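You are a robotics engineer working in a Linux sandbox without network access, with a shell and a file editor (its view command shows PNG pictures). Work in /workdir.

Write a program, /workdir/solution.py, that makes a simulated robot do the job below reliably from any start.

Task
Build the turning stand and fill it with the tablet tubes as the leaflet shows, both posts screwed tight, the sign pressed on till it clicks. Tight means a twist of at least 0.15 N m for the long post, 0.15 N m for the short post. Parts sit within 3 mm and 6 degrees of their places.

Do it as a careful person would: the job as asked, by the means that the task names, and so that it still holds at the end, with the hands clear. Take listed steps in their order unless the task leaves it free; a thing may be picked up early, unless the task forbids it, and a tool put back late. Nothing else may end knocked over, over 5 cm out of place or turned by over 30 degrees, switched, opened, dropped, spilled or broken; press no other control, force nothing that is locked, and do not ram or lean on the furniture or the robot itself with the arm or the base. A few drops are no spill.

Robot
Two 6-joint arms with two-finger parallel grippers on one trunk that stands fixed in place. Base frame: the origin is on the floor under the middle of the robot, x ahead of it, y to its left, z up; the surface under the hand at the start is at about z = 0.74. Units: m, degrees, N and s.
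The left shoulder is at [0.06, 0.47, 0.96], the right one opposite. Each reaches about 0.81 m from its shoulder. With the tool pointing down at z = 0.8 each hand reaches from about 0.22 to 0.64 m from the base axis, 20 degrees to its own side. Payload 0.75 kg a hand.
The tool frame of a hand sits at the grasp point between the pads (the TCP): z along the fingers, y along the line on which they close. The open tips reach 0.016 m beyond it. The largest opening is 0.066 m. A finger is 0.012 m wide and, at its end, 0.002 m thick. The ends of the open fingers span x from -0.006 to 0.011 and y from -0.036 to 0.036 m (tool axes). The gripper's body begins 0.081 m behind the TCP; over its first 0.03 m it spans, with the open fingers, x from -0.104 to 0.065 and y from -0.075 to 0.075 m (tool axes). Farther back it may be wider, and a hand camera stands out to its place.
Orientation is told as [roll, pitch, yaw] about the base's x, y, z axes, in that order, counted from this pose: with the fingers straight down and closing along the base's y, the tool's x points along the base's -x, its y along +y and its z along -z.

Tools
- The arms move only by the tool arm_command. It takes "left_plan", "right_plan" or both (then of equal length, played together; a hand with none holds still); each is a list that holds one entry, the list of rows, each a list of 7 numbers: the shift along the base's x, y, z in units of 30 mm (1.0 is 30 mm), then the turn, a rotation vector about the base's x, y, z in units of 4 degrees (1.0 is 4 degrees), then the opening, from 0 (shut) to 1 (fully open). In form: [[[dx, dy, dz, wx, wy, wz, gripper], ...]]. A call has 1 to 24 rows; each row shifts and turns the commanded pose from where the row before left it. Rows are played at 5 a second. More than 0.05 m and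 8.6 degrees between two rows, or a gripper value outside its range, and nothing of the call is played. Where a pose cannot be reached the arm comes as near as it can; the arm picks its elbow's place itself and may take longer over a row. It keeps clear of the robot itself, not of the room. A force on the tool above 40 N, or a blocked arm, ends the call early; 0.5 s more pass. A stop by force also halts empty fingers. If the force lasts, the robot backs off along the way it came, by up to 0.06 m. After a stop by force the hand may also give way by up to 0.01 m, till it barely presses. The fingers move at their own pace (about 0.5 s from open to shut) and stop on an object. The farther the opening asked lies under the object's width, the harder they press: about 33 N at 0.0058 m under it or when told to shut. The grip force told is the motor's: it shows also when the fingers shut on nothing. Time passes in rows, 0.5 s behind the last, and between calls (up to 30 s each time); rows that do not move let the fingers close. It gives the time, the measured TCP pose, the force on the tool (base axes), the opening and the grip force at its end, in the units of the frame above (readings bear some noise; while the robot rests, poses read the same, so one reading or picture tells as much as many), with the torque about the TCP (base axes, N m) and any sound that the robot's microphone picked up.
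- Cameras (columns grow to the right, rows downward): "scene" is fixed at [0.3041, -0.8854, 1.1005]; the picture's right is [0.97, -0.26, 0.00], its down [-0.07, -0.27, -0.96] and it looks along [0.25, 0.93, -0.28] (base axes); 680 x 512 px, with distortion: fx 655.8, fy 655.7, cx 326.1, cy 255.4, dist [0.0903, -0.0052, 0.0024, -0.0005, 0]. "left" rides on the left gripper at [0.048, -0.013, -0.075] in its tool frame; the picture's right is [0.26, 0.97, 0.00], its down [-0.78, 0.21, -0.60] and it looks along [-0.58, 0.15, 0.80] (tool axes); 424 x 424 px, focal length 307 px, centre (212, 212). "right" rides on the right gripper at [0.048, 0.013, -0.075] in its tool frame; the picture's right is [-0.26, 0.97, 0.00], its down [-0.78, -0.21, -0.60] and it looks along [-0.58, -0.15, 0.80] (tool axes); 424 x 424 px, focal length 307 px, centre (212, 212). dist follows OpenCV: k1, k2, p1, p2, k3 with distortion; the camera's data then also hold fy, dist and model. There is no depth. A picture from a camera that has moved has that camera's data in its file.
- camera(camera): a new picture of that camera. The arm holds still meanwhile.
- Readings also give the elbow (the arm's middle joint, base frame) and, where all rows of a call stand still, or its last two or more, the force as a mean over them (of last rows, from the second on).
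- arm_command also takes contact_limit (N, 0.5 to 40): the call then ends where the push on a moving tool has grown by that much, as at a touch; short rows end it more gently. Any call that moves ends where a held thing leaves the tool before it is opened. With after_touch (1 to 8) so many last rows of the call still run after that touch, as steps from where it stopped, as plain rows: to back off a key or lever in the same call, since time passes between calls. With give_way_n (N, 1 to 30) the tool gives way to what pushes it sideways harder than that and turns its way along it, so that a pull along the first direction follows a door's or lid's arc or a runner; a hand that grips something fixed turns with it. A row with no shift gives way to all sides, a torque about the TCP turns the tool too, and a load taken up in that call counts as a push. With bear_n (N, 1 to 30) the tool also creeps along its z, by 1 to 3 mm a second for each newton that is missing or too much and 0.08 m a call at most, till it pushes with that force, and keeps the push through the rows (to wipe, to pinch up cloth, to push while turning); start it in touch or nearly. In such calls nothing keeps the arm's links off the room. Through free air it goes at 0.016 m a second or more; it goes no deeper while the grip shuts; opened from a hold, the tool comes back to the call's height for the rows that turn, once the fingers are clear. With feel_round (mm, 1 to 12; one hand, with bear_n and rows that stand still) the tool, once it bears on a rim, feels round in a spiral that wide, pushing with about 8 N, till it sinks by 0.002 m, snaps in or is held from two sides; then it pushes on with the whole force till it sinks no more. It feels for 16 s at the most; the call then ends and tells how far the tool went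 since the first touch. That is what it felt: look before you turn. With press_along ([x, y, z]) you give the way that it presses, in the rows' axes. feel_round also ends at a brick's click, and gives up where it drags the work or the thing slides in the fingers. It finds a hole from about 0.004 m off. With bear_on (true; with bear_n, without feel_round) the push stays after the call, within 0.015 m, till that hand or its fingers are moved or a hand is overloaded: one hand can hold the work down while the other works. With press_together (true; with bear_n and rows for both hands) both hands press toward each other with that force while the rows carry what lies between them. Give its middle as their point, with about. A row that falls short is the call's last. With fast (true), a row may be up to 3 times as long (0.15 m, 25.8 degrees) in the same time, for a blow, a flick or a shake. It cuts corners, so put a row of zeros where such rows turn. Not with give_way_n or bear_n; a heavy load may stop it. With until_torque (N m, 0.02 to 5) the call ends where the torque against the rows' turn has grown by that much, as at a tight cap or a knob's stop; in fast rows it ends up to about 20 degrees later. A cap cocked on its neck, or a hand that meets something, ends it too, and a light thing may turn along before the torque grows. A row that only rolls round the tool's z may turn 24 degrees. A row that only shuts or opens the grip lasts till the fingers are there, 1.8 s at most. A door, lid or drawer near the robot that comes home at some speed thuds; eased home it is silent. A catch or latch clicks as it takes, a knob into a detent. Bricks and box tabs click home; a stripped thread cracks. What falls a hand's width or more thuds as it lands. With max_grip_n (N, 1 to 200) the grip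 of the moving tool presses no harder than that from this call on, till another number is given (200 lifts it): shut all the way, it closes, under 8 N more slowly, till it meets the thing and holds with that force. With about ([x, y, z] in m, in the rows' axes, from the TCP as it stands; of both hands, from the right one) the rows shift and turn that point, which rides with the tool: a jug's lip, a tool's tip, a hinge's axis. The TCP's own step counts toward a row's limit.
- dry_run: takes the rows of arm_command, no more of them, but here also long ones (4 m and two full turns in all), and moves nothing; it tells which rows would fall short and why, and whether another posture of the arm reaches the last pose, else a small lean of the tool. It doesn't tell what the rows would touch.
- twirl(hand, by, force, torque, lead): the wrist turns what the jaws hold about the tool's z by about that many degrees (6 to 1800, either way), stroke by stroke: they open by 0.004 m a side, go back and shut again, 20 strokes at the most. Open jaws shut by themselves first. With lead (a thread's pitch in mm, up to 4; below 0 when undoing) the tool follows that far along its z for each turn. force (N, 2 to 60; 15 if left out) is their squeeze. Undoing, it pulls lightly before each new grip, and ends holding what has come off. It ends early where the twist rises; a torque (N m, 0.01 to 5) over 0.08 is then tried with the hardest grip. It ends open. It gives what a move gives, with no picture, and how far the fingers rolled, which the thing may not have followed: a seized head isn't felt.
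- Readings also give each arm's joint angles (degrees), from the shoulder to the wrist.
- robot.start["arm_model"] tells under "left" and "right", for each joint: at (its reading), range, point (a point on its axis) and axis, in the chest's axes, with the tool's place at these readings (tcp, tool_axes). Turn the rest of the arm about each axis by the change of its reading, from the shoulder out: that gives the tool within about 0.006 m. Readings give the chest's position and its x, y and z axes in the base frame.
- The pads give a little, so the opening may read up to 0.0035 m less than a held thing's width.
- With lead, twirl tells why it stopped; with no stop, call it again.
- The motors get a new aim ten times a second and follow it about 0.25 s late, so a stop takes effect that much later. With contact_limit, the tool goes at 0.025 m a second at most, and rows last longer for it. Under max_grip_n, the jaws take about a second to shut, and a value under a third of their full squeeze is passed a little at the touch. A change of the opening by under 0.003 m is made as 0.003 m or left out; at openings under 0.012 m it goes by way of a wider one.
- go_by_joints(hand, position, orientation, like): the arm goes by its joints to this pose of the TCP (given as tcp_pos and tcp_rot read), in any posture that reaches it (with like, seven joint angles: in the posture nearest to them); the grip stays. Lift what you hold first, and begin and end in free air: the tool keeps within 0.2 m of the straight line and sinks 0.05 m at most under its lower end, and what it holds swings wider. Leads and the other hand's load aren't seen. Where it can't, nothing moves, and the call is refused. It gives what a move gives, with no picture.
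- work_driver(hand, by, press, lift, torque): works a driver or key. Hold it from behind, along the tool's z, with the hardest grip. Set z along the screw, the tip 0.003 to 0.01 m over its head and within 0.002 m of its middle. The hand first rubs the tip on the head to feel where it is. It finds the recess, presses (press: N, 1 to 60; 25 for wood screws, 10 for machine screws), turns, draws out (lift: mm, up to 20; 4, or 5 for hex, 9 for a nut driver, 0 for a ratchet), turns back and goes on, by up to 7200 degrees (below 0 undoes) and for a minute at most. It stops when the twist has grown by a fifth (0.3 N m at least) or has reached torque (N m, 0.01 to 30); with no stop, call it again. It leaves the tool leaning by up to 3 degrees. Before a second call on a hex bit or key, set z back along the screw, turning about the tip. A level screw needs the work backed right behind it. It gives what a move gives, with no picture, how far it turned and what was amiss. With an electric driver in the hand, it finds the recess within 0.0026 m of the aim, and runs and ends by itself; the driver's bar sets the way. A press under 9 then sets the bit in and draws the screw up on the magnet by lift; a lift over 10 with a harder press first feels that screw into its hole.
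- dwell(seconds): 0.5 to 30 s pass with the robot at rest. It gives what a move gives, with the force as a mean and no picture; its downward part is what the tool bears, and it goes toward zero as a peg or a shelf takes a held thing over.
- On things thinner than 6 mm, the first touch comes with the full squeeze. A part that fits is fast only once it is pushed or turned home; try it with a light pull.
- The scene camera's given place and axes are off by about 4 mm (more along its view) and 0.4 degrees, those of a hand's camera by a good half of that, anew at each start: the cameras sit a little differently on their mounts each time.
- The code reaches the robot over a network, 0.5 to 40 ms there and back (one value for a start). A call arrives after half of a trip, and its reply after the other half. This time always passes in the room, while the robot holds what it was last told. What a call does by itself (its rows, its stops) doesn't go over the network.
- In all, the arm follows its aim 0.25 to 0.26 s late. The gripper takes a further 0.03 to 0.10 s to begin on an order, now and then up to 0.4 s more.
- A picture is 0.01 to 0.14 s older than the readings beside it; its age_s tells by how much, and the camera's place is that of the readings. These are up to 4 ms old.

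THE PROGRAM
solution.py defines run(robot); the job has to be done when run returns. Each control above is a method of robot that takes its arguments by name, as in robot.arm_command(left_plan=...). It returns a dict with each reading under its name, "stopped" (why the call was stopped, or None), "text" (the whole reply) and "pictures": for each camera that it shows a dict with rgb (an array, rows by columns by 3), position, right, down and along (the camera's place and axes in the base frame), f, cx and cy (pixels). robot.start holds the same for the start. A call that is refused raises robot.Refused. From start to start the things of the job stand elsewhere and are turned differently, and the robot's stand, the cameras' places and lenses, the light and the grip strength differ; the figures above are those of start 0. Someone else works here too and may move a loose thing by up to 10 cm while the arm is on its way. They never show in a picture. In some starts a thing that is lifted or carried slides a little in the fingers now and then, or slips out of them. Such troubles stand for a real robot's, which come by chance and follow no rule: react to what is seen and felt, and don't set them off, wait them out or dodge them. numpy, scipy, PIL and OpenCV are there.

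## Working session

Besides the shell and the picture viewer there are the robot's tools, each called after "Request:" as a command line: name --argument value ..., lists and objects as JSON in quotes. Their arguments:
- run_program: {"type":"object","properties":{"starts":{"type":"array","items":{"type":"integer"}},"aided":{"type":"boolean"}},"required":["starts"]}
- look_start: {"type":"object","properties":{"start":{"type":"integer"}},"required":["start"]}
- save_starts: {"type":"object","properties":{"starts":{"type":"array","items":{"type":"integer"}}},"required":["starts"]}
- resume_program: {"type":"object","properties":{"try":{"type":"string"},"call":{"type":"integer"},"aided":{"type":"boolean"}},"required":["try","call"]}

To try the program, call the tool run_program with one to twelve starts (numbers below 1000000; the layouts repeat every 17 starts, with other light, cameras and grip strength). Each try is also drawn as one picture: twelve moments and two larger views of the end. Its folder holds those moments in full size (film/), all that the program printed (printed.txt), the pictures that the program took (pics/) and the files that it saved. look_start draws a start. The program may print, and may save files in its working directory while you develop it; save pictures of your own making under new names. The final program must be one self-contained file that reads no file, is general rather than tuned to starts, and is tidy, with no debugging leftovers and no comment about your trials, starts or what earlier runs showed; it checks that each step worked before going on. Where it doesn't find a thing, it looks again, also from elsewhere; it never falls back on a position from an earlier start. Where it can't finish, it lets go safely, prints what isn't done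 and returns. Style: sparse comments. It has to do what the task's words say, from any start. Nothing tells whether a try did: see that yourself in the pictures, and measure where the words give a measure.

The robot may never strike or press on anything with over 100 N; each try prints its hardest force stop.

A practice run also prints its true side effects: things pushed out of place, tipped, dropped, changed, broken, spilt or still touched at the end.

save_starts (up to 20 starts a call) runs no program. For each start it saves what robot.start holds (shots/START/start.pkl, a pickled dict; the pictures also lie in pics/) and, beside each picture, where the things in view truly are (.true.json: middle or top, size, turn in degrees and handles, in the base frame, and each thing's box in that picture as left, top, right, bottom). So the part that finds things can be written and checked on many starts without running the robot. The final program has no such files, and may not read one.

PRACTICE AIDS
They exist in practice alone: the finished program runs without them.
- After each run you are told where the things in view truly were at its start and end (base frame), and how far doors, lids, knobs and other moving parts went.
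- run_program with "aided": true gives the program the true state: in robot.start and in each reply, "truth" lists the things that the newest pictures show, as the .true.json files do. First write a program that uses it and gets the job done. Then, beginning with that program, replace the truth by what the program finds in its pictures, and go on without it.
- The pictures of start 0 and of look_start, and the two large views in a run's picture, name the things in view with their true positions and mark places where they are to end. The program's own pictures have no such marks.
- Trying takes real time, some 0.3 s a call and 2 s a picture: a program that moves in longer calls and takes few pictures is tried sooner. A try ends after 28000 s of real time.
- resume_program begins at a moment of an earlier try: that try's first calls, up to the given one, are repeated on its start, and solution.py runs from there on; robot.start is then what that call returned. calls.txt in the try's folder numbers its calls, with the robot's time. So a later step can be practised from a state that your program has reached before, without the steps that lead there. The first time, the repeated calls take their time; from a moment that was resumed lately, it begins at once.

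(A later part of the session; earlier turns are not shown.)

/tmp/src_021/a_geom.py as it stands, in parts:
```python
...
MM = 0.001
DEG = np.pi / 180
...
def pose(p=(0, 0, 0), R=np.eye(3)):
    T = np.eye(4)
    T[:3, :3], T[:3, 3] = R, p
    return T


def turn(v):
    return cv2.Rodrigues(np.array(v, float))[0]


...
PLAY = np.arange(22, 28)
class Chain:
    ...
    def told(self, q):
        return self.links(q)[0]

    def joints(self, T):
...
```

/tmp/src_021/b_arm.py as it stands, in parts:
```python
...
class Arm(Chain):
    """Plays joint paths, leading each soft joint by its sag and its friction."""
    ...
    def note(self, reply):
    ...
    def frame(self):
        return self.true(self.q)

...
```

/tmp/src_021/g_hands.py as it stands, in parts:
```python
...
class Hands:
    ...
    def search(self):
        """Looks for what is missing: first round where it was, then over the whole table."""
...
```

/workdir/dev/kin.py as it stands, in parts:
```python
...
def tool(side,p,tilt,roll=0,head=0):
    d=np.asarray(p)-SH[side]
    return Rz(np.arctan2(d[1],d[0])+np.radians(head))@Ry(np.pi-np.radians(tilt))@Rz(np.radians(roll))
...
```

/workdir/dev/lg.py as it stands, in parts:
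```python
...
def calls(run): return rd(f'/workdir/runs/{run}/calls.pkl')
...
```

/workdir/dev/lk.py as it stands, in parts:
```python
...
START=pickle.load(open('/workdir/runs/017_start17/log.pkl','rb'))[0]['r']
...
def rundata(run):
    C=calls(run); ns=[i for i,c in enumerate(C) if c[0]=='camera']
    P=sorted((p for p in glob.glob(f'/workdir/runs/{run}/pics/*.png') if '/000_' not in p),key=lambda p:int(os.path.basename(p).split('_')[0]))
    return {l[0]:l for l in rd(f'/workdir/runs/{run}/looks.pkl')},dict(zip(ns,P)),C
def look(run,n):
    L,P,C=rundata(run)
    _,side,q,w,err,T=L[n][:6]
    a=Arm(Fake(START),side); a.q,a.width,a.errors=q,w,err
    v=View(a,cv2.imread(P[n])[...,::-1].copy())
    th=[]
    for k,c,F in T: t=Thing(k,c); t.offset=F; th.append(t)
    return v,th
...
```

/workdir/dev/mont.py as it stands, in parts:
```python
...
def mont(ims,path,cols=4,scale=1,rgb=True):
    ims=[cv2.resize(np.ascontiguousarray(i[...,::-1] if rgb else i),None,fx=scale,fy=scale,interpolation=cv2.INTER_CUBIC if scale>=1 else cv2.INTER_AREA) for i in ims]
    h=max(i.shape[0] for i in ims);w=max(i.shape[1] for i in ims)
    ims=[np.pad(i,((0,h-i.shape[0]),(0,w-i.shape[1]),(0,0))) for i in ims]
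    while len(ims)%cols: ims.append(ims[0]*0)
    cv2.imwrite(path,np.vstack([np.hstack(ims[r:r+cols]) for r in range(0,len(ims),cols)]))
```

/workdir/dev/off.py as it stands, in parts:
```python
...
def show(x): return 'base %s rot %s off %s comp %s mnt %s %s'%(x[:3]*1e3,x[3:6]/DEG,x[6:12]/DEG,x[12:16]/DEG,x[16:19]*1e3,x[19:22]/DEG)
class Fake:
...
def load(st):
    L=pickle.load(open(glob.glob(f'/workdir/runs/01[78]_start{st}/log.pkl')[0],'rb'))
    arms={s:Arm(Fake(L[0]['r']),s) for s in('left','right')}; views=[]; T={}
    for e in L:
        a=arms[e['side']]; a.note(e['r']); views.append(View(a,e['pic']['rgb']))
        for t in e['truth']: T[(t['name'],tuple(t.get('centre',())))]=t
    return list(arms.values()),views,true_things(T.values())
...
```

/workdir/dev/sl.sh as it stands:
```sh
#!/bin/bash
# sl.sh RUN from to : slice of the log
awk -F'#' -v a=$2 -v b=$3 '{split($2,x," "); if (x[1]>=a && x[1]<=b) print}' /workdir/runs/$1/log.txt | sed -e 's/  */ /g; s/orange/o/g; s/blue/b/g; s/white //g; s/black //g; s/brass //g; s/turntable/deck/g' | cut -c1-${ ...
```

```bash
cd /workdir/dev; cat lk.py lg.py; python3 lk.py 021_start23 721 725 727 729; python3 - <<'E'
import pickle,numpy as np
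f=open('/workdir/runs/021_start23/calls.pkl','rb'); C=[]
try:
    while 1: C.append(pickle.load(f))
except EOFError: pass
for i in range(719,729):
    k,kw,r=C[i]
    print(i,k,len(kw.get('right_plan',[[]])[0]),r.get('t'),r.get('right_tcp_pos'),r.get('right_tcp_rot'),r.get('right_contact_force'),r.get('right_width'),r.get('right_gripper_force'))
for i in (721,725,727):
  print([(t['name'][:9],t['centre'],t['tilt']) for t in C[i][2]['truth'] if 'blue' in t['name'] or 'short' in t['name']])
E
```

```text
# lk.py RUN n n n : pictures of looks with the believed outlines
from off import *
from lg import rd,calls
START=pickle.load(open('/workdir/runs/017_start17/log.pkl','rb'))[0]['r']
@functools.cache
def rundata(run):
    C=calls(run); ns=[i for i,c in enumerate(C) if c[0]=='camera']
    P=sorted((p for p in glob.glob(f'/workdir/runs/{run}/pics/*.png') if '/000_' not in p),key=lambda p:int(os.path.basename(p).split('_')[0]))
    return {l[0]:l for l in rd(f'/workdir/runs/{run}/looks.pkl')},dict(zip(ns,P)),C
def look(run,n):
    L,P,C=rundata(run)
    _,side,q,w,err,T=L[n][:6]
    a=Arm(Fake(START),side); a.q,a.width,a.errors=q,w,err
    v=View(a,cv2.imread(P[n])[...,::-1].copy())
    th=[]
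    for k,c,F in T: t=Thing(k,c); t.offset=F; th.append(t)
    return v,th
if __name__=='__main__':
    ns=list(map(int,sys.argv[2:])); sc=float(os.environ.get('SC',.55 if len(ns)>2 else .9))
    mont([draw(*look(sys.argv[1],n)) for n in ns],'/workdir/v/a.png',min(3,len(ns)),sc)
import pickle,sys,glob,numpy as np
def rd(p):
    out=[]
    with open(p,'rb') as f:
        while True:
            try: out.append(pickle.load(f))
            except EOFError: return out
def calls(run): return rd(f'/workdir/runs/{run}/calls.pkl')
if __name__=='__main__':
    run,name,a,b=sys.argv[1:5]
    for i,(k,kw,r) in enumerate(calls(run)):
        if int(a)<=i<=int(b) and k=='camera':
            print(i,' | '.join('%s %s %s y%s t%s'%(t['name'][:9],t['centre'],t['foot_top_z'],t['yaw'],t['tilt']) for t in r['truth'] if any(n in t['name'] for n in name.split('|'))))
719 arm_command 2 1171.7 [0.2975, -0.2994, 0.8173] [0.9, -24.2, -66.6] [3.1, 4.0, -0.2] 0.0275 32.7
720 arm_command 14 1175.0 [0.2956, -0.2975, 0.9272] [0.5, -23.2, -65.5] [0.2, 0.7, -4.7] 0.0275 32.3
721 camera 0 None None None None None None
722 arm_command 24 1180.8 [0.3072, 0.0077, 1.1205] [6.3, -26.6, 57.5] [-4.0, -8.0, -5.2] 0.0275 32.9
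723 arm_command 2 1181.7 [0.3057, 0.0084, 1.1209] [6.3, -26.6, 57.7] [-4.5, -9.0, -5.0] 0.0275 32.6
724 arm_command 9 1184.0 [0.3416, 0.0722, 1.0807] [5.5, -27.6, 58.5] [-0.4, -1.6, 4.2] 0.0275 33.0
725 camera 0 None None None None None None
726 arm_command 15 1187.9 [0.3575, 0.0999, 1.0089] [5.3, -29.9, 57.9] [0.4, 1.3, 3.8] 0.0275 33.3
727 camera 0 None None None None None None
728 arm_command 9 1190.7 [0.3568, 0.1004, 1.0448] [4.8, -29.3, 59.2] [-8.1, -13.5, -5.7] 0.0275 32.8
[('blue turn', [0.339, 0.065, 0.915], 1), ('blue tabl', [0.303, -0.296, 0.893], 0), ('blue tabl', [0.299, 0.044, 0.943], 1), ('blue tabl', [0.378, -0.302, 0.782], 0), ('blue tabl', [0.45, -0.381, 0.782], 0), ('blue tabl', [0.346, 0.019, 0.943], 1), ('short pos', [0.339, 0.065, 0.979], 0)]
[('blue turn', [0.339, 0.065, 0.915], 1), ('blue tabl', [0.337, 0.062, 1.047], 39), ('blue tabl', [0.299, 0.044, 0.943], 1), ('blue tabl', [0.378, -0.302, 0.782], 0), ('blue tabl', [0.45, -0.381, 0.782], 0), ('blue tabl', [0.346, 0.019, 0.943], 1), ('short pos', [0.339, 0.065, 0.979], 0)]
[('blue turn', [0.339, 0.065, 0.915], 2), ('blue tabl', [0.351, 0.089, 1.021], 134), ('blue tabl', [0.299, 0.043, 0.943], 2), ('blue tabl', [0.378, -0.302, 0.782], 0), ('blue tabl', [0.45, -0.381, 0.782], 0), ('blue tabl', [0.346, 0.019, 0.943], 2), ('short pos', [0.339, 0.065, 0.979], 0)]
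```

View /workdir/v/a.png

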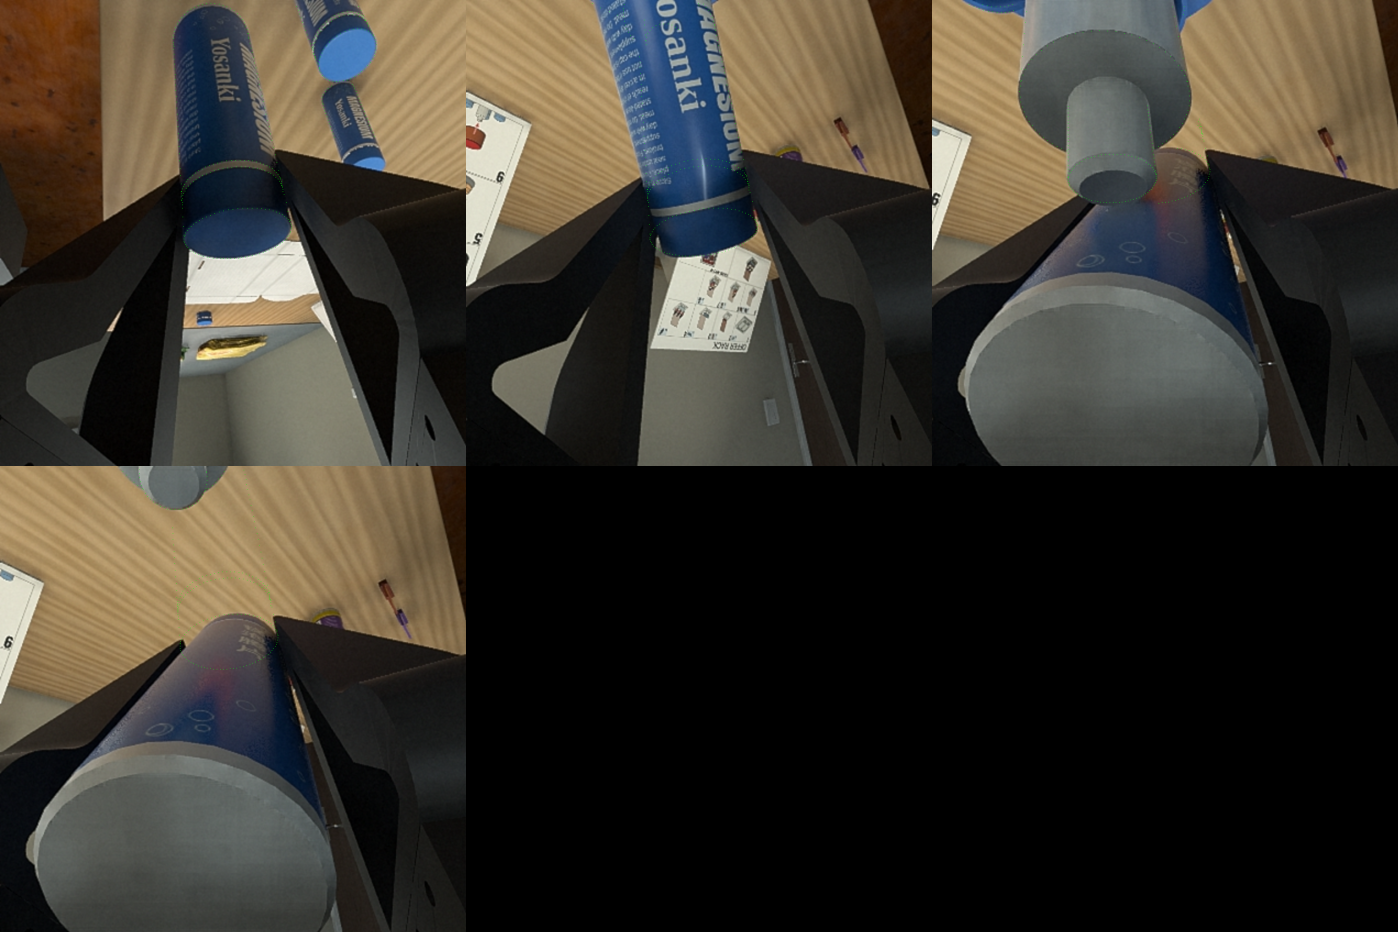

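```bash
cd /workdir/dev; cat > al.py <<'E'
# al.py RUN side a b : commanded and measured joint steps
from lk import *
run,side,a,b=sys.argv[1:5]; C=calls(run); A=Arm(Fake(START),side); q0=None
for i in range(int(a),int(b)+1):
    k,kw,r=C[i]
    if k!='arm_command': continue
    rows=np.array(kw[side+'_plan'][0]); q=A.q; A.note(r)
    if q0 is None: q0=A.q; print('q',q0/DEG); continue
    T=A.told(q)
    for w in rows: T=pose(T[:3,3]+w[:3]*.03,turn(w[3:6]*4*DEG)@T[:3,:3])
    print(i,len(rows),'cmd',(A.joints(T)-q)/DEG,'pos',(A.q-q0)/DEG,(A.told(A.q)-A.told(q0))[:3,3]/MM)
E
python3 al.py 021_start21 left 149 177
```

```text
q [-48.54  35.92  77.30   0.09  67.38  -1.97]
151 2 cmd [ 0.03  0.04 -0.93  0.01  0.35 -0.01] pos [ 0.00  0.34 -0.14 -0.01  0.20  0.01] [-0.40  0.40 -2.30]
152 2 cmd [ 0.03 -1.56  0.53 -0.01 -0.13  0.01] pos [-0.01  0.16 -0.09 -0.00 -0.08 -0.11] [ 0.20 -0.40 -1.00]
153 2 cmd [ 0.03  0.80 -0.04  0.01  0.13 -0.12] pos [ 0.03  0.17 -0.10 -0.01  0.13 -0.17] [ 0.00  0.30 -1.00]
154 2 cmd [ 0.02  0.01 -0.01 -0.01 -0.16 -0.05] pos [ 0.04  0.18 -0.13 -0.01  0.15 -0.16] [ 0.10  0.30 -0.90]
155 2 cmd [-0.30  0.00 -0.03  0.00  0.02  0.00] pos [ 0.04  0.17 -0.14 -0.01  0.17 -0.36] [ 0.10  0.30 -0.80]
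156 2 cmd [ 0.00 -0.01 -0.00 -0.01  0.01 -0.19] pos [ 0.03  0.17 -0.17 -0.01  0.19 -0.37] [ 0.10  0.20 -0.70]
158 2 cmd [-0.01  0.00 -0.03  0.29  0.02 -0.02] pos [-0.02  0.16 -0.16  0.09  0.20 -0.46] [ 0.00  0.20 -0.60]
159 2 cmd [ 0.28 -0.02  0.01 -0.17  0.01 -0.08] pos [-0.00  0.11 -0.12  0.09  0.21 -0.44] [ 0.00  0.40 -0.40]
160 2 cmd [ 0.02 -0.04  0.04  0.00  0.00  0.01] pos [ 0.00  0.12 -0.14  0.09  0.23 -0.43] [ 0.10  0.40 -0.30]
161 2 cmd [-0.29  0.00 -0.03  0.00  0.02  0.00] pos [ 0.00  0.13 -0.20  0.09  0.27 -0.43] [ 0.20  0.30 -0.20]
162 2 cmd [ 0.00  0.02 -0.05  0.00  0.04  0.00] pos [ 0.01  0.15 -0.25  0.09  0.31 -0.43] [ 0.30  0.20 -0.10]
163 2 cmd [ 0.00  0.01 -0.05 -0.00 -0.20  0.00] pos [ 0.02  0.15 -0.29  0.09  0.44 -0.41] [ 0.20  0.50  0.10]
165 2 cmd [ 0.02  0.02  0.47 -0.00 -0.06  0.02] pos [ 0.03  0.15 -0.27  0.00 -0.08 -0.37] [ 1.20 -0.90  0.00]
166 2 cmd [ 0.01 -0.02 -0.46  0.23  0.35  0.03] pos [-0.01  0.15 -0.27  0.10  0.12 -0.45] [ 0.70 -0.40  0.00]
167 2 cmd [ 0.27  0.00 -0.00 -0.19  0.03 -0.07] pos [-0.00  0.12 -0.22  0.21  0.11 -0.68] [ 0.90 -0.00  0.00]
168 2 cmd [-0.28 -0.03  0.05  0.10  0.03 -0.24] pos [ 0.00  0.11 -0.22  0.21  0.12 -0.88] [ 0.90  0.00  0.10]
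169 2 cmd [-0.01 -0.01 -0.01  0.02  0.02  0.77] pos [-0.02  0.11 -0.22  0.32  0.13 -0.84] [ 1.00  0.10  0.10]
170 2 cmd [ 0.30  0.00 -0.00 -0.18  0.02  0.40] pos [ 0.02  0.12 -0.27  0.09  0.65  0.09] [-0.30  1.10  0.30]
172 2 cmd [-0.27 -0.00 -0.04  0.09 -0.33 -0.15] pos [ 0.04  0.14 -0.29  0.11  0.06  0.10] [ 1.30 -0.40  0.20]
173 2 cmd [ 0.02  0.03 -0.03  0.02  0.30  0.00] pos [ 0.03  0.15 -0.31  0.22  0.17  0.05] [ 1.30 -0.00  0.20]
174 2 cmd [-0.01  0.04  0.48  0.11 -0.19 -0.05] pos [ 0.04  0.12 -0.30  0.10  0.38  0.11] [ 0.60  0.40  0.40]
175 2 cmd [ 0.01 -0.05 -0.46 -0.12 -0.06  0.06] pos [ 0.02  0.13 -0.57  0.21  0.64  0.15] [ 1.10  0.10  1.60]
176 2 cmd [-0.02  0.04  0.49  0.11 -0.09  0.03] pos [-0.01  0.08 -0.25  0.23 -0.12  0.00] [ 1.60 -0.80  0.50]
177 2 cmd [ 0.28  0.78 -0.49  0.02  0.36 -0.14] pos [ 0.30  0.22 -0.29  0.21  0.28  0.32] [ 2.60  2.00 -0.50]
```

```bash
cd /workdir/dev; cat > al2.py <<'E'
import sys,re,collections,glob,numpy as np
S=collections.defaultdict(list)
for p in sum((glob.glob(f'/workdir/runs/{r}*/log.txt') for r in sys.argv[1:]),[]):
    ph=''; what=''
    for l in open(p):
        m=re.search(r' carry \w+ ([a-z ]+)\d* (left|right) tilt (-?\d+)',l)
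        if m: what=(m[1],int(m[3])); ph='take'
        if ' insert ' in l: ph='insert'
        for k in('screw','spin','press','place_foot'):
            if f' {k}' in l: ph=k; what=('',0)
        m=re.search(r' align (\d+)',l)
        if m: S[(ph,what[0] if ph=='insert' else '',what[1])].append(int(m[1]))
for k in sorted(S): v=np.array(S[k]); print(k,len(v),'mean %.1f'%v.mean(),sorted(v.tolist())[-5:])
E
python3 al2.py 020 021; python3 - <<'E'
from lk import *
C=calls('021_start21')
for i in range(149,178):
    k,kw,r=C[i]
    if k=='arm_command': print(i,r['t'],r['left_joint angles'],r['left_contact_force'],r['left_torque'])
    else: print([(t['centre'],t['tilt']) for t in r['truth'] if 'orange turn' in t['name'] or 'foot' in t['name']])
E
```

```text
('insert', 'bearing', -10) 4 mean 2.0 [0, 0, 2, 6]
('insert', 'bearing', 0) 4 mean 1.2 [0, 0, 2, 3]
('insert', 'bearing', 10) 2 mean 4.0 [3, 5]
('insert', 'long post', 0) 1 mean 6.0 [6]
('insert', 'long post', 10) 2 mean 2.0 [0, 4]
('insert', 'long post', 18) 1 mean 14.0 [14]
('insert', 'long post', 26) 1 mean 8.0 [8]
('insert', 'short post', 10) 3 mean 3.3 [0, 0, 10]
('insert', 'short post', 18) 1 mean 2.0 [2]
('insert', 'short post', 26) 1 mean 0.0 [0]
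('insert', 'sign', -10) 1 mean 9.0 [9]
('insert', 'sign', 10) 2 mean 5.0 [3, 7]
('insert', 'sign', 26) 2 mean 6.5 [0, 13]
('insert', 'sign', 35) 2 mean 2.5 [0, 5]
('insert', 'tube', -10) 1 mean 15.0 [15]
('insert', 'tube', 10) 6 mean 3.0 [0, 0, 0, 6, 12]
('insert', 'tube', 18) 12 mean 5.6 [7, 7, 7, 8, 22]
('insert', 'tube', 26) 26 mean 3.8 [6, 7, 11, 11, 13]
('insert', 'tube', 35) 7 mean 5.4 [2, 4, 5, 7, 20]
('insert', 'turntable', -10) 2 mean 1.0 [0, 2]
('insert', 'turntable', 0) 6 mean 5.5 [0, 0, 2, 6, 25]
('insert', 'turntable', 10) 6 mean 1.7 [0, 0, 2, 4, 4]
('insert', 'turntable', 18) 4 mean 1.2 [0, 0, 0, 5]
('insert', 'turntable', 26) 2 mean 0.0 [0, 0]
('insert', 'turntable', 35) 2 mean 6.0 [2, 10]
('place_foot', '', 0) 10 mean 2.2 [2, 3, 3, 3, 9]
('press', '', 0) 11 mean 2.5 [3, 3, 3, 5, 7]
('screw', '', 0) 133 mean 4.9 [13, 13, 19, 20, 20]
('spin', '', 0) 21 mean 1.4 [2, 3, 4, 5, 8]
('take', '', -26) 18 mean 4.7 [8, 9, 12, 16, 19]
('take', '', -18) 16 mean 4.1 [7, 8, 9, 10, 14]
('take', '', -10) 7 mean 1.4 [0, 0, 0, 3, 7]
('take', '', 0) 36 mean 1.2 [3, 4, 4, 4, 8]
('take', '', 10) 58 mean 2.0 [8, 8, 9, 11, 12]
('take', '', 18) 81 mean 3.2 [11, 13, 25, 25, 25]
('take', '', 26) 71 mean 3.0 [10, 11, 15, 17, 22]
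('take', '', 35) 39 mean 2.3 [5, 6, 6, 8, 10]
('take', '', 45) 1 mean 0.0 [0]
('take', '', 60) 1 mean 3.0 [3]
('take', '', 65) 2 mean 2.0 [2, 2]
149 270.4 [48.5, 35.9, 0.0, 77.3, -0.1, 67.4, 1.9] [0.3, -0.9, 2.2] [0.11, 0.06, -0.12]
[([0.39, 0.098, 0.778], 0), ([0.389, 0.097, 0.828], 1)]
151 271.7 [48.5, 36.2, 0.0, 77.2, 0.0, 67.6, 1.9] [-5.6, 5.2, -0.6] [0.16, 0.05, -0.12]
152 272.6 [48.5, 36.1, 0.0, 77.2, 0.0, 67.4, 2.0] [6.6, -8.0, -4.0] [0.04, 0.07, -0.07]
153 273.5 [48.5, 36.1, 0.0, 77.2, -0.1, 67.6, 2.1] [0.0, -0.7, -1.8] [0.05, 0.16, -0.09]
154 274.4 [48.5, 36.1, 0.0, 77.2, -0.1, 67.6, 2.1] [-0.6, -0.4, -1.2] [0.07, 0.15, -0.08]
155 275.4 [48.5, 36.1, 0.0, 77.2, -0.1, 67.6, 2.4] [-1.8, 2.5, -1.8] [-0.12, -0.03, -0.1]
156 276.3 [48.5, 36.1, 0.0, 77.2, -0.1, 67.6, 2.4] [-2.3, 2.3, -1.2] [-0.13, -0.05, -0.09]
[([0.39, 0.098, 0.778], 0), ([0.389, 0.098, 0.827], 1)]
158 277.6 [48.5, 36.1, 0.0, 77.1, -0.1, 67.7, 2.4] [-3.6, 2.4, -2.4] [-0.08, 0.0, 0.0]
159 278.5 [48.5, 36.1, 0.0, 77.1, -0.1, 67.7, 2.4] [-2.9, 2.7, -3.1] [-0.13, -0.03, 0.04]
160 279.4 [48.5, 36.1, 0.0, 77.1, -0.1, 67.7, 2.4] [-3.2, 2.3, -3.1] [-0.12, -0.04, -0.01]
161 280.3 [48.5, 36.1, 0.0, 77.1, -0.1, 67.7, 2.4] [-3.5, 2.9, -0.8] [-0.03, 0.01, -0.02]
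162 281.2 [48.5, 36.1, 0.0, 77.1, -0.1, 67.7, 2.4] [-1.5, 2.5, -1.8] [-0.04, 0.05, -0.07]
163 282.1 [48.5, 36.1, 0.0, 77.0, -0.1, 67.9, 2.4] [-5.2, 6.0, -3.2] [-0.12, -0.01, -0.1]
[([0.39, 0.098, 0.778], 0), ([0.389, 0.098, 0.828], 1)]
165 283.4 [48.5, 36.1, 0.0, 77.0, -0.1, 67.4, 2.4] [4.6, -4.5, -1.2] [0.06, 0.14, -0.08]
166 284.4 [48.5, 36.1, 0.0, 77.0, -0.1, 67.6, 2.4] [0.4, 0.6, -2.7] [-0.12, -0.04, -0.02]
167 285.3 [48.5, 36.1, 0.0, 77.0, -0.3, 67.6, 2.6] [-0.4, -0.3, -1.7] [-0.13, -0.04, -0.12]
168 286.2 [48.5, 36.1, 0.0, 77.0, -0.3, 67.6, 2.8] [1.9, -0.3, -0.8] [-0.09, -0.02, -0.12]
169 287.1 [48.5, 36.1, 0.0, 77.0, -0.4, 67.6, 2.8] [0.9, -0.8, -2.2] [-0.1, -0.02, 0.13]
170 288.0 [48.5, 36.1, 0.0, 77.0, -0.2, 68.1, 1.8] [-3.7, 3.2, -2.0] [0.13, 0.0, 0.06]
[([0.39, 0.098, 0.778], 0), ([0.389, 0.098, 0.828], 1)]
172 289.3 [48.5, 36.1, 0.0, 77.0, -0.2, 67.5, 1.8] [1.0, -0.4, -1.2] [0.04, 0.14, -0.04]
173 290.2 [48.5, 36.1, 0.0, 77.0, -0.3, 67.6, 1.8] [-2.6, 3.0, -1.7] [-0.11, -0.04, 0.01]
174 291.2 [48.5, 36.1, 0.0, 77.0, -0.2, 67.8, 1.8] [0.3, -0.5, 0.3] [0.11, 0.04, 0.02]
175 292.1 [48.5, 36.1, 0.0, 76.7, -0.3, 68.1, 1.8] [-5.0, 6.0, -0.7] [-0.07, -0.02, -0.01]
176 293.0 [48.5, 36.1, 0.0, 76.9, -0.3, 67.4, 1.8] [3.9, -4.3, 0.8] [0.07, 0.13, 0.02]
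177 293.9 [48.2, 36.2, 0.0, 76.9, -0.3, 67.7, 1.6] [-4.7, 4.0, 0.6] [-0.02, -0.1, 0.09]
```

```bash
cd /workdir; dev/sl.sh 021_start22 736 795 200 ; echo; dev/sl.sh 021_start23 970 1030 200; dev/sl.sh 021_start23 936 960 200
```

```text
1105 #736 look l 1 red sign 0.69/174 d0.8 
1105 #736 put left ->short post [ 343.0 -48.3 1009.1]
1110 #738 look l 3 red sign 0.66/175 d0.6 
1110 #738 insert left red sign ->short post [ 342.9 -48.1 1009.1] 
1113 #740 look l 3 short post - d0.3 err[-2.4 -4.0 -0.9] tilt 0/0.1|red sign 0.67/174 d0.8 
1119 #747 look l 3 short post - d0.0 err[-2.4 -4.0 -0.9] tilt 0/0.1|red sign 0.67/174 d0.2 
1125 #754 look l 3 short post - d0.0 err[-2.4 -4.0 -0.9] tilt 0/0.1|red sign 0.65/174 d0.1 
1125 #754 align 13 [-1.2 0.1 -3.3] [-0.1 -0.2 0.0]
1127 #755 line err [-0.5 0.3 6.3] F [ 6.5 -10.8 6.5] w 52.4
1127 #756 look l 3 red sign 0.67/174 d0.0 
1130 #757 line err [ 0.8 0.4 -0.6] F [-7.2 13.3 -6.8] w 52.4
1130 #758 look l 4 red sign 0.65/174 d0.2 
1130 #758 insert left red sign ->short post [ 342.8 -47.9 1009.2] 
1132 #760 look l 3 short post - d0.1 err[-2.4 -3.8 -0.8] tilt 0/0.2|red sign 0.65/174 d0.1 
1132 #760 align 0
1134 #761 line err [-0.5 -0.2 6.4] F [ 6.7 -11.2 7.2] w 52.4
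1137 #762 >> stopped in row 3 (left hand): it sank and bears again, or is held from two sides; the commanded pose is now th heard None
1138 #763 line err [ 0.1 -1.2 1.8] F [-4.8 8.1 5.4] w 52.4
1138 #764 look l 3 red sign 0.68/175 d0.8 
1138 #764 let_go left ->short post [ 342.7 -48.4 1009.2]
1146 #769 look l 2 
1146 #769 press red sign
1157 #773 look r 4 red sign 0.74/123 d0.3 
1160 #775 look r 4 red sign 0.80/135 d0.7 
1162 #777 look r 5 red sign 0.67/156 d0.3 
1162 #777 align 0
1172 #789 >> None heard snap
1178 #794 look r 4 
1183 #795 END cpu 57

1559 #970 look r 1 red sign 0.67/176 d1.8 
1559 #970 put right ->short post [ 347.2 58.8 1008.9]
1565 #973 look r 3 red sign 0.60/176 d0.5 
1565 #973 insert right red sign ->short post [ 347.1 58.7 1008.9] 
1568 #975 look r 3 short post - d0.0 err[ 8.0 -6.3 -1.1] tilt 0/0.3|red sign 0.59/176 d0.3 
1572 #980 look r 3 short post - d0.1 err[ 8.0 -6.3 -1.1] tilt 0/0.3|red sign 0.61/176 d0.3 
1572 #980 align 5 [-0.5 -0.2 2.0] [ 0.2 0.2 -0.6]
1575 #981 line err [-0.1 -0.4 6.6] F [ 6.8 11.4 6.3] w 52.5
1575 #982 look r 4 red sign 0.60/176 d0.2 
1577 #983 line err [ 0.5 -0.1 0.5] F [ -4.2 -10.1 -5.2] w 52.5
1577 #984 look r 4 red sign 0.63/176 d0.3 
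1577 #984 insert right red sign ->short post [ 346.7 58.2 1008.9] 
1579 #986 look r 3 short post - d0.2 err[ 7.7 -6.8 -1.1] tilt 0/0.3|red sign 0.62/176 d0.2 
1579 #986 align 0
1582 #987 line err [ 0.0 0.5 6.4] F [ 4.2 9.5 8.9] w 52.5
1584 #988 >> stopped in row 3 (right hand): it sank and bears again, or is held from two sides; the commanded pose is now t heard None
1586 #989 line err [-0.2 0.2 1.9] F [ -6.9 -14.6 -4.1] w 52.5
1586 #990 look r 4 red sign 0.63/176 d0.4 
1586 #990 let_go right ->short post [ 347.0 58.7 1008.9]
1593 #995 look r 2 
1593 #995 press red sign
1605 #1000 look l 5 red sign 0.72/127 d2.0 
1607 #1002 look l 5 red sign 0.86/126 d1.0 
1610 #1004 look l 5 red sign 0.38/147 d0.8 
1612 #1007 look l 5 red sign 0.60/130 d5.6 
1615 #1010 look l 5 red sign 0.78/146 d1.1 
1618 #1013 look l 5 red sign 0.78/144 d0.6 
1618 #1013 align 7 [-2.0 3.9 -6.6] [ 0.5 -0.0 0.5]
1626 #1022 >> None heard snap
1632 #1027 look l 6 
1637 #1028 END cpu 81
1508 #936 look r 1 b tube11 0.77/228 d0.8 err[ 0.5 -6.2 0.3] tilt 0/0.4
1508 #936 put right ->b deck [ 306.7 76.8 901.5]
1515 #939 look r 6 b tube11 0.79/227 d1.3 err[ 7.5 -4.6 0.9] tilt 0/1.1
1515 #939 insert right b tube11 ->b deck [ 306.5 76.8 901.3] 
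1519 #941 look r 5 b deck 0.63/125 d0.3 err[ 9.2 -5.7 1.3] tilt 0/0.5|b tube11 0.80/227 d0.4 err[ 7.5 -5.2 1.1] tilt 1/0.5
1519 #941 align 0
1521 #942 line err [ 0.6 1.7 7.7] F [ 2.0 10.7 12.1] w 27.5
1521 #943 look r 4 b tube11 0.78/224 d0.2 err[ 6.9 -5.3 0.3] tilt 2/0.4
1523 #944 line err [-0.4 0.3 0.1] F [ -4.8 -17.5 -5.7] w 27.5
1523 #945 look r 6 b tube11 0.79/226 d0.4 err[ 6.5 -5.3 -0.1] tilt 2/0.4
1523 #945 insert right b tube11 ->b deck [ 306.1 76.5 900.9] 
1525 #947 look r 4 b deck 0.74/138 d0.9 err[ 8.0 -6.0 0.9] tilt 0/1.3|b tube11 0.79/226 d0.3 err[ 7.5 -5.8 0.3] tilt 1/0.6
1529 #952 look r 4 b deck 0.74/130 d0.2 err[ 7.9 -6.2 0.9] tilt 0/1.3|b tube11 0.78/226 d0.2 err[ 7.5 -6.1 0.7] tilt 0/1.3
1529 #952 align 5 [ 1.0 -0.7 -1.4] [ 0.3 0.1 0.1]
1532 #953 line err [-0.3 1.0 2.3] F [ 3.1 15.5 2.4] w 27.5
1534 #954 line err [-0.4 1.5 1.9] F [ 3.3 13.0 5.6] w 27.5
1534 #955 look r 6 b tube11 0.77/209 d0.5 err[ 7.0 -5.9 0.9] tilt 0/1.1
1534 #955 let_go right ->b deck [ 306.4 79.8 901.0]
1541 #960 look r 7 
1541 #960 mount red sign ->short post [ 347.2 58.8 1009.0]
1541 #960 carry red sign right tilt 35 cost 1.0 ->short post [ 347.2 58.8 1009.0]
1541 #960 take red sign right 
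```

```bash
cd /workdir/dev; python3 lk.py 021_start23 1000 1002 1004 1007 1010 1013; python3 lg.py 021_start23 'sign|short' 995 1027; python3 al.py 021_start23 left 1001 1013
```

```text
995 short pos [0.339, 0.065, 0.979] [0.934, 1.023] y-88.0 t0
1000 short pos [0.339, 0.065, 0.979] [0.934, 1.023] y-88.0 t0
1002 short pos [0.339, 0.065, 0.979] [0.934, 1.023] y-88.0 t0
1004 short pos [0.339, 0.065, 0.979] [0.934, 1.023] y-88.0 t0
1007 short pos [0.339, 0.065, 0.979] [0.934, 1.023] y-88.0 t0
1010 short pos [0.339, 0.065, 0.979] [0.934, 1.023] y-88.0 t0
1013 short pos [0.339, 0.065, 0.979] [0.934, 1.023] y-88.0 t0
1027 short pos [0.339, 0.065, 0.979] [0.934, 1.023] y-88.0 t0
q [-55.65  42.64  19.10   3.99 123.04  -4.76]
1003 10 cmd [ -0.77 -10.10  23.91   1.08 -16.22   0.18] pos [ -0.26  -9.28  24.91   0.85 -16.01  -0.33] [  0.50   3.20 -38.80]
1005 3 cmd [ 0.26  1.57 -2.03 -0.44  0.07 -0.31] pos [ -0.28  -9.04  23.08   0.67 -16.45  -0.25] [  3.30  -2.20 -32.00]
1006 2 cmd [-0.01 -1.46  1.00  0.12  0.27  0.08] pos [ -0.29  -9.23  23.52   0.74 -16.40  -0.23] [  2.60  -0.90 -32.50]
1008 7 cmd [-0.99 -4.62  8.82  1.70 -6.73 -0.06] pos [ -0.98 -13.75  32.07   2.10 -22.71  -0.30] [ -1.10   3.00 -36.70]
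1009 2 cmd [ 0.29 -0.07  0.11  0.05 -0.03 -0.08] pos [ -1.01 -13.83  32.18   2.40 -22.71  -0.28] [ -0.70   3.80 -36.40]
1011 5 cmd [ 0.74  3.89 -4.92 -1.60  4.41  0.09] pos [ -0.60 -11.64  28.57   0.87 -18.82  -0.31] [ -3.00   3.70 -37.10]
1012 2 cmd [ 0.04  0.04 -0.05  0.08  0.03 -0.03] pos [ -0.43 -11.46  28.27   0.87 -18.70  -0.32] [ -1.50   4.10 -37.10]
```

View /workdir/v/a.png

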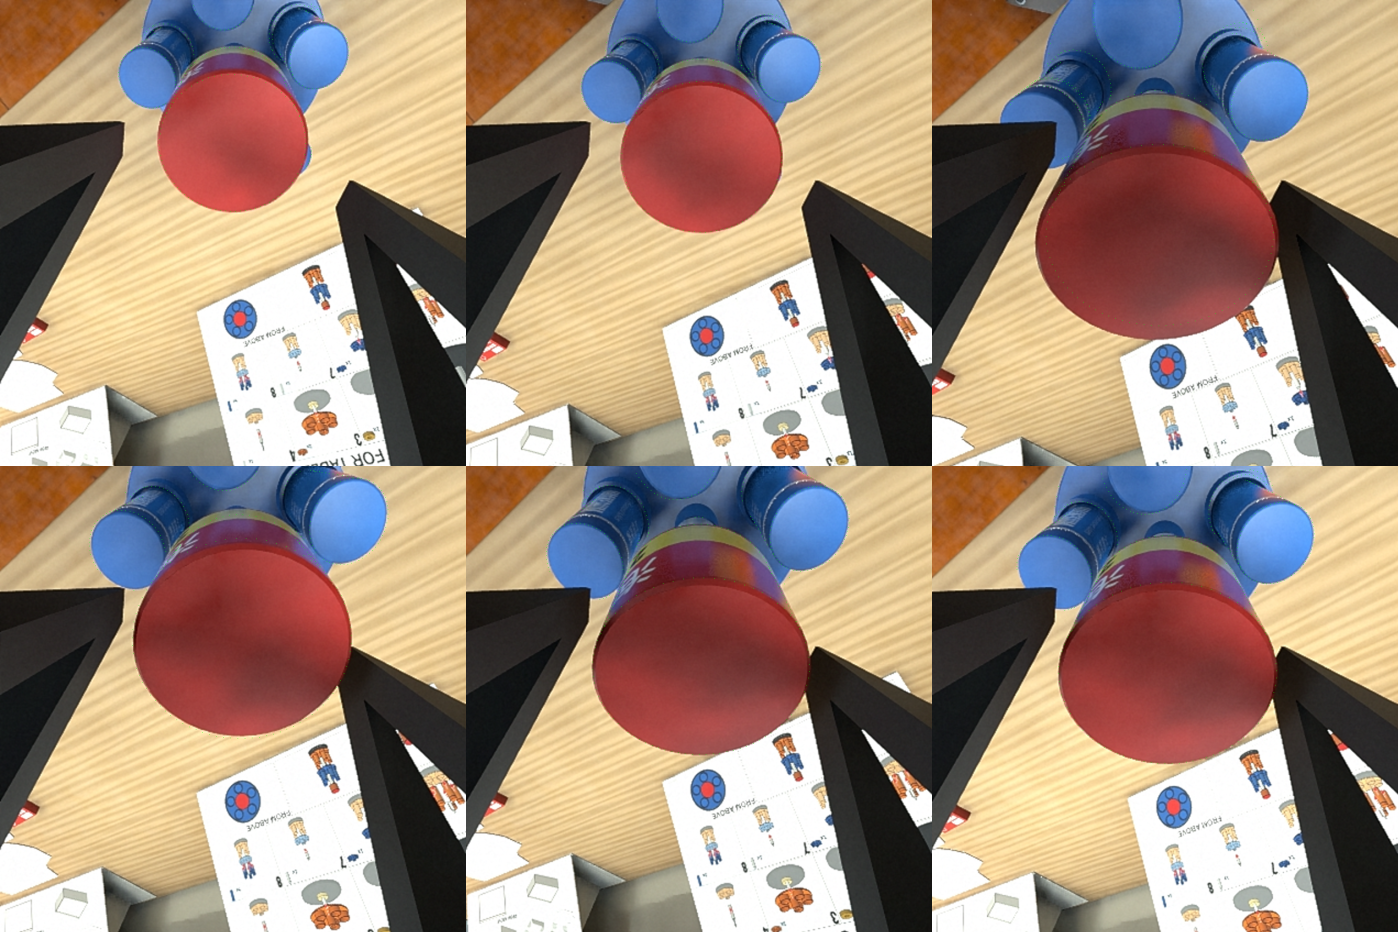

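```bash
cd /workdir/dev; cat > d24.py <<'E'
from lk import *
for n in (1000,1002,1004,1007,1010,1013):
    v,th=look('021_start23',n); s=[t for t in th if t.kind=='sign'][0]; p=[t for t in th if t.kind=='short post'][0]; d=[t for t in th if t.name=='blue turntable'][0]
    print(n,'tool',v.tool[:3,3]/MM,v.tool[:2,2]/DEG,'told',v.arm.told(v.q)[:2,2]/DEG,'sign',s.at/MM,s.frame[:2,2]/DEG,'post',p.at/MM,'deck',d.frame[:2,2]/DEG)
    print('     ',v.arm.errors[PLAY]/DEG,show(v.arm.errors))
C=calls('021_start23')
for i in range(1001,1013):
    r=C[i][2]
    if 't' in r: print(i,r['left_tcp_pos'],r['left_tcp_rot'],r['left_joint angles'],r['left_contact_force'])
E
python3 d24.py
```

```text
1000 tool [  347.35    58.15  1095.03] [ 0.21 -0.36] told [ 1.63  4.50] sign [  347.76    56.72  1010.56] [ 1.12 -1.05] post [ 347.41   56.88  934.00] deck [ 0.55  0.29]
      [-0.05  0.01  0.20 -0.10  0.27  0.10] base [ 3.32  0.94 -1.53] rot [ 0.00  0.62  0.01] off [ 0.02 -0.80 -0.08 -3.84 -3.17 -1.00] comp [ 0.00  0.02  0.09  0.03] mnt [-2.26 -0.33  0.11] [-0.08  0.02 -0.00]
1002 tool [  347.41    55.90  1082.80] [-1.58  1.38] told [ 0.03  5.87] sign [  348.05    56.06  1011.31] [-0.05 -0.46] post [ 347.85   56.66  934.06] deck [ 0.53  0.14]
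      [-0.11  0.11  0.34 -0.16  0.45  0.07] base [ 3.22  1.04 -1.43] rot [ 0.01  0.62  0.01] off [ 0.01 -0.78 -0.11 -3.84 -3.16 -1.00] comp [ 0.00  0.02  0.09  0.02] mnt [-2.27 -0.32  0.18] [-0.08  0.02 -0.00]
1004 tool [  346.68    59.17  1041.72] [-0.75  1.90] told [ 1.34  6.26] sign [  348.69    55.56  1011.33] [-0.02 -0.47] post [ 348.27   56.15  934.08] deck [ 0.59  0.17]
      [-0.05  0.21  0.51 -0.01  0.49  0.05] base [ 3.26  1.08 -1.44] rot [ 0.01  0.62  0.01] off [ 0.01 -0.79 -0.10 -3.84 -3.16 -1.00] comp [ 0.00  0.02  0.09  0.02] mnt [-2.27 -0.32  0.19] [-0.08  0.02 -0.00]
1007 tool [  349.09    54.96  1049.01] [ 0.20  0.28] told [ 2.23  4.78] sign [  346.28    59.22  1007.88] [-2.69  0.78] post [ 348.31   56.14  934.07] deck [-0.35  1.55]
      [-0.03  0.17  0.45 -0.02  0.44  0.07] base [ 3.30  1.11 -1.44] rot [ 0.01  0.62  0.01] off [ 0.01 -0.80 -0.10 -3.84 -3.16 -1.00] comp [ 0.00  0.02  0.09  0.02] mnt [-2.27 -0.32  0.20] [-0.08  0.02 -0.00]
1010 tool [  346.25    59.00  1046.90] [ 3.12 -1.08] told [ 4.98  3.85] sign [  345.56    59.53  1008.64] [-0.49 -0.26] post [ 348.26   56.15  934.07] deck [-0.26  0.58]
      [ 0.01  0.08  0.24  0.01  0.25  0.05] base [ 3.31  1.11 -1.44] rot [ 0.01  0.62  0.01] off [ 0.01 -0.80 -0.10 -3.84 -3.16 -1.00] comp [ 0.00  0.02  0.09  0.02] mnt [-2.27 -0.32  0.20] [-0.08  0.02 -0.00]
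1013 tool [  345.48    59.44  1046.07] [ 0.46  0.20] told [ 2.27  5.05] sign [  345.74    59.37  1009.24] [-0.42 -0.17] post [ 348.37   56.05  934.06] deck [-0.02  0.41]
      [-0.00  0.07  0.27  0.02  0.29  0.03] base [ 3.30  1.13 -1.40] rot [ 0.01  0.62  0.01] off [ 0.01 -0.79 -0.11 -3.84 -3.16 -1.00] comp [ 0.00  0.02  0.09  0.02] mnt [-2.27 -0.32  0.22] [-0.08  0.03 -0.00]
1001 [0.3486, 0.0684, 1.0837] [3.9, 4.4, -48.7] [55.6, 42.7, 0.0, 18.9, -3.9, 123.2, 4.7] [1.7, -1.4, 1.4]
1003 [0.3491, 0.0716, 1.0449] [5.1, 3.9, -49.4] [55.9, 33.4, 0.0, 44.0, -4.9, 107.1, 5.1] [-1.4, 1.6, -3.3]
1005 [0.3519, 0.0662, 1.0517] [4.7, 1.9, -49.6] [55.9, 33.6, 0.0, 42.2, -4.6, 106.6, 4.9] [-7.7, 11.3, -5.9]
1006 [0.3512, 0.0675, 1.0512] [4.8, 2.2, -49.6] [55.9, 33.5, 0.0, 42.4, -4.7, 106.8, 5.0] [8.4, -12.2, 5.5]
1008 [0.3475, 0.0714, 1.047] [6.0, -0.2, -50.5] [56.6, 29.0, 0.0, 51.0, -6.1, 100.5, 5.0] [9.4, -12.3, 4.5]
1009 [0.3479, 0.0722, 1.0473] [6.3, -0.2, -50.5] [56.6, 28.8, 0.0, 51.2, -6.3, 100.4, 5.0] [7.5, -12.3, 4.6]
1011 [0.3456, 0.0721, 1.0466] [5.0, 2.4, -50.0] [56.3, 31.0, 0.0, 47.7, -4.9, 104.2, 5.0] [-5.6, 8.4, -5.5]
1012 [0.3471, 0.0725, 1.0466] [5.0, 2.4, -49.8] [56.1, 31.2, 0.0, 47.4, -4.8, 104.4, 5.0] [-7.4, 11.0, -5.5]
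```

```bash
cd /workdir/dev; python3 - <<'E'
from lk import *
C=calls('021_start25')
for i in range(72,78):
    k,kw,r=C[i]
    if 't' in r: print(i,r['t'],len(kw['left_plan'][0]),r['left_tcp_pos'],r['left_width'])
    else: print([(t['centre'],t['tilt']) for t in r['truth'] if 'bear' in t['name']])
print(C[75][2]['text'][:600])
ims=[]
for run,n in (('021_start23',963),('021_start23',965),('021_start23',970),('021_start25',81),('021_start25',83),('021_start25',85)):
    L,P,_=rundata(run); n=min(P,key=lambda m:abs(m-n)); ims.append(cv2.imread(P[n])[...,::-1].copy())
mont(ims,'/workdir/v/a.png',3,1.1)
E
```

```text
72 147.6 2 [0.4302, 0.3497, 0.7605] 0.0351
73 150.9 14 [0.4291, 0.3479, 0.8687] 0.0351
[([0.432, 0.346, 0.854], 0)]
75 154.6 20 [0.4196, 0.0658, 0.9087] 0.0
76 157.6 12 [0.4189, 0.0682, 0.9889] 0.0
[([0.443, 0.108, 0.758], 90)]
t: 154.6
left_tcp_pos: [0.4196, 0.0658, 0.9087]
left_tcp_rot: [-1.7, -8.1, -33.2]
left_contact_force: [-3.1, 3.4, -1.0]
left_torque: [-0.11, -0.05, -0.02]
left_width: 0.0
left_gripper_force: 25.9
left_joint angles: [48.5, 34.7, 0.0, 68.1, -0.5, 68.9, 15.4]
left_elbow: [0.206, 0.3053, 1.1732]
right_tcp_pos: [0.3181, -0.469, 1.0871]
right_tcp_rot: [0.0, -10.2, -0.1]
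right_contact_force: [0.9, 1.4, 0.0]
right_torque: [-0.02, 0.04, -0.06]
right_width: 0.0319
right_gripper_force: 0.1
right_joint angles: [0.2, -25.6, 0.0, 110.4, 0.0, 85.1, 0.3]
right_elbow: [-0.0161, -0.47, 1.2559]
left joints allow
```

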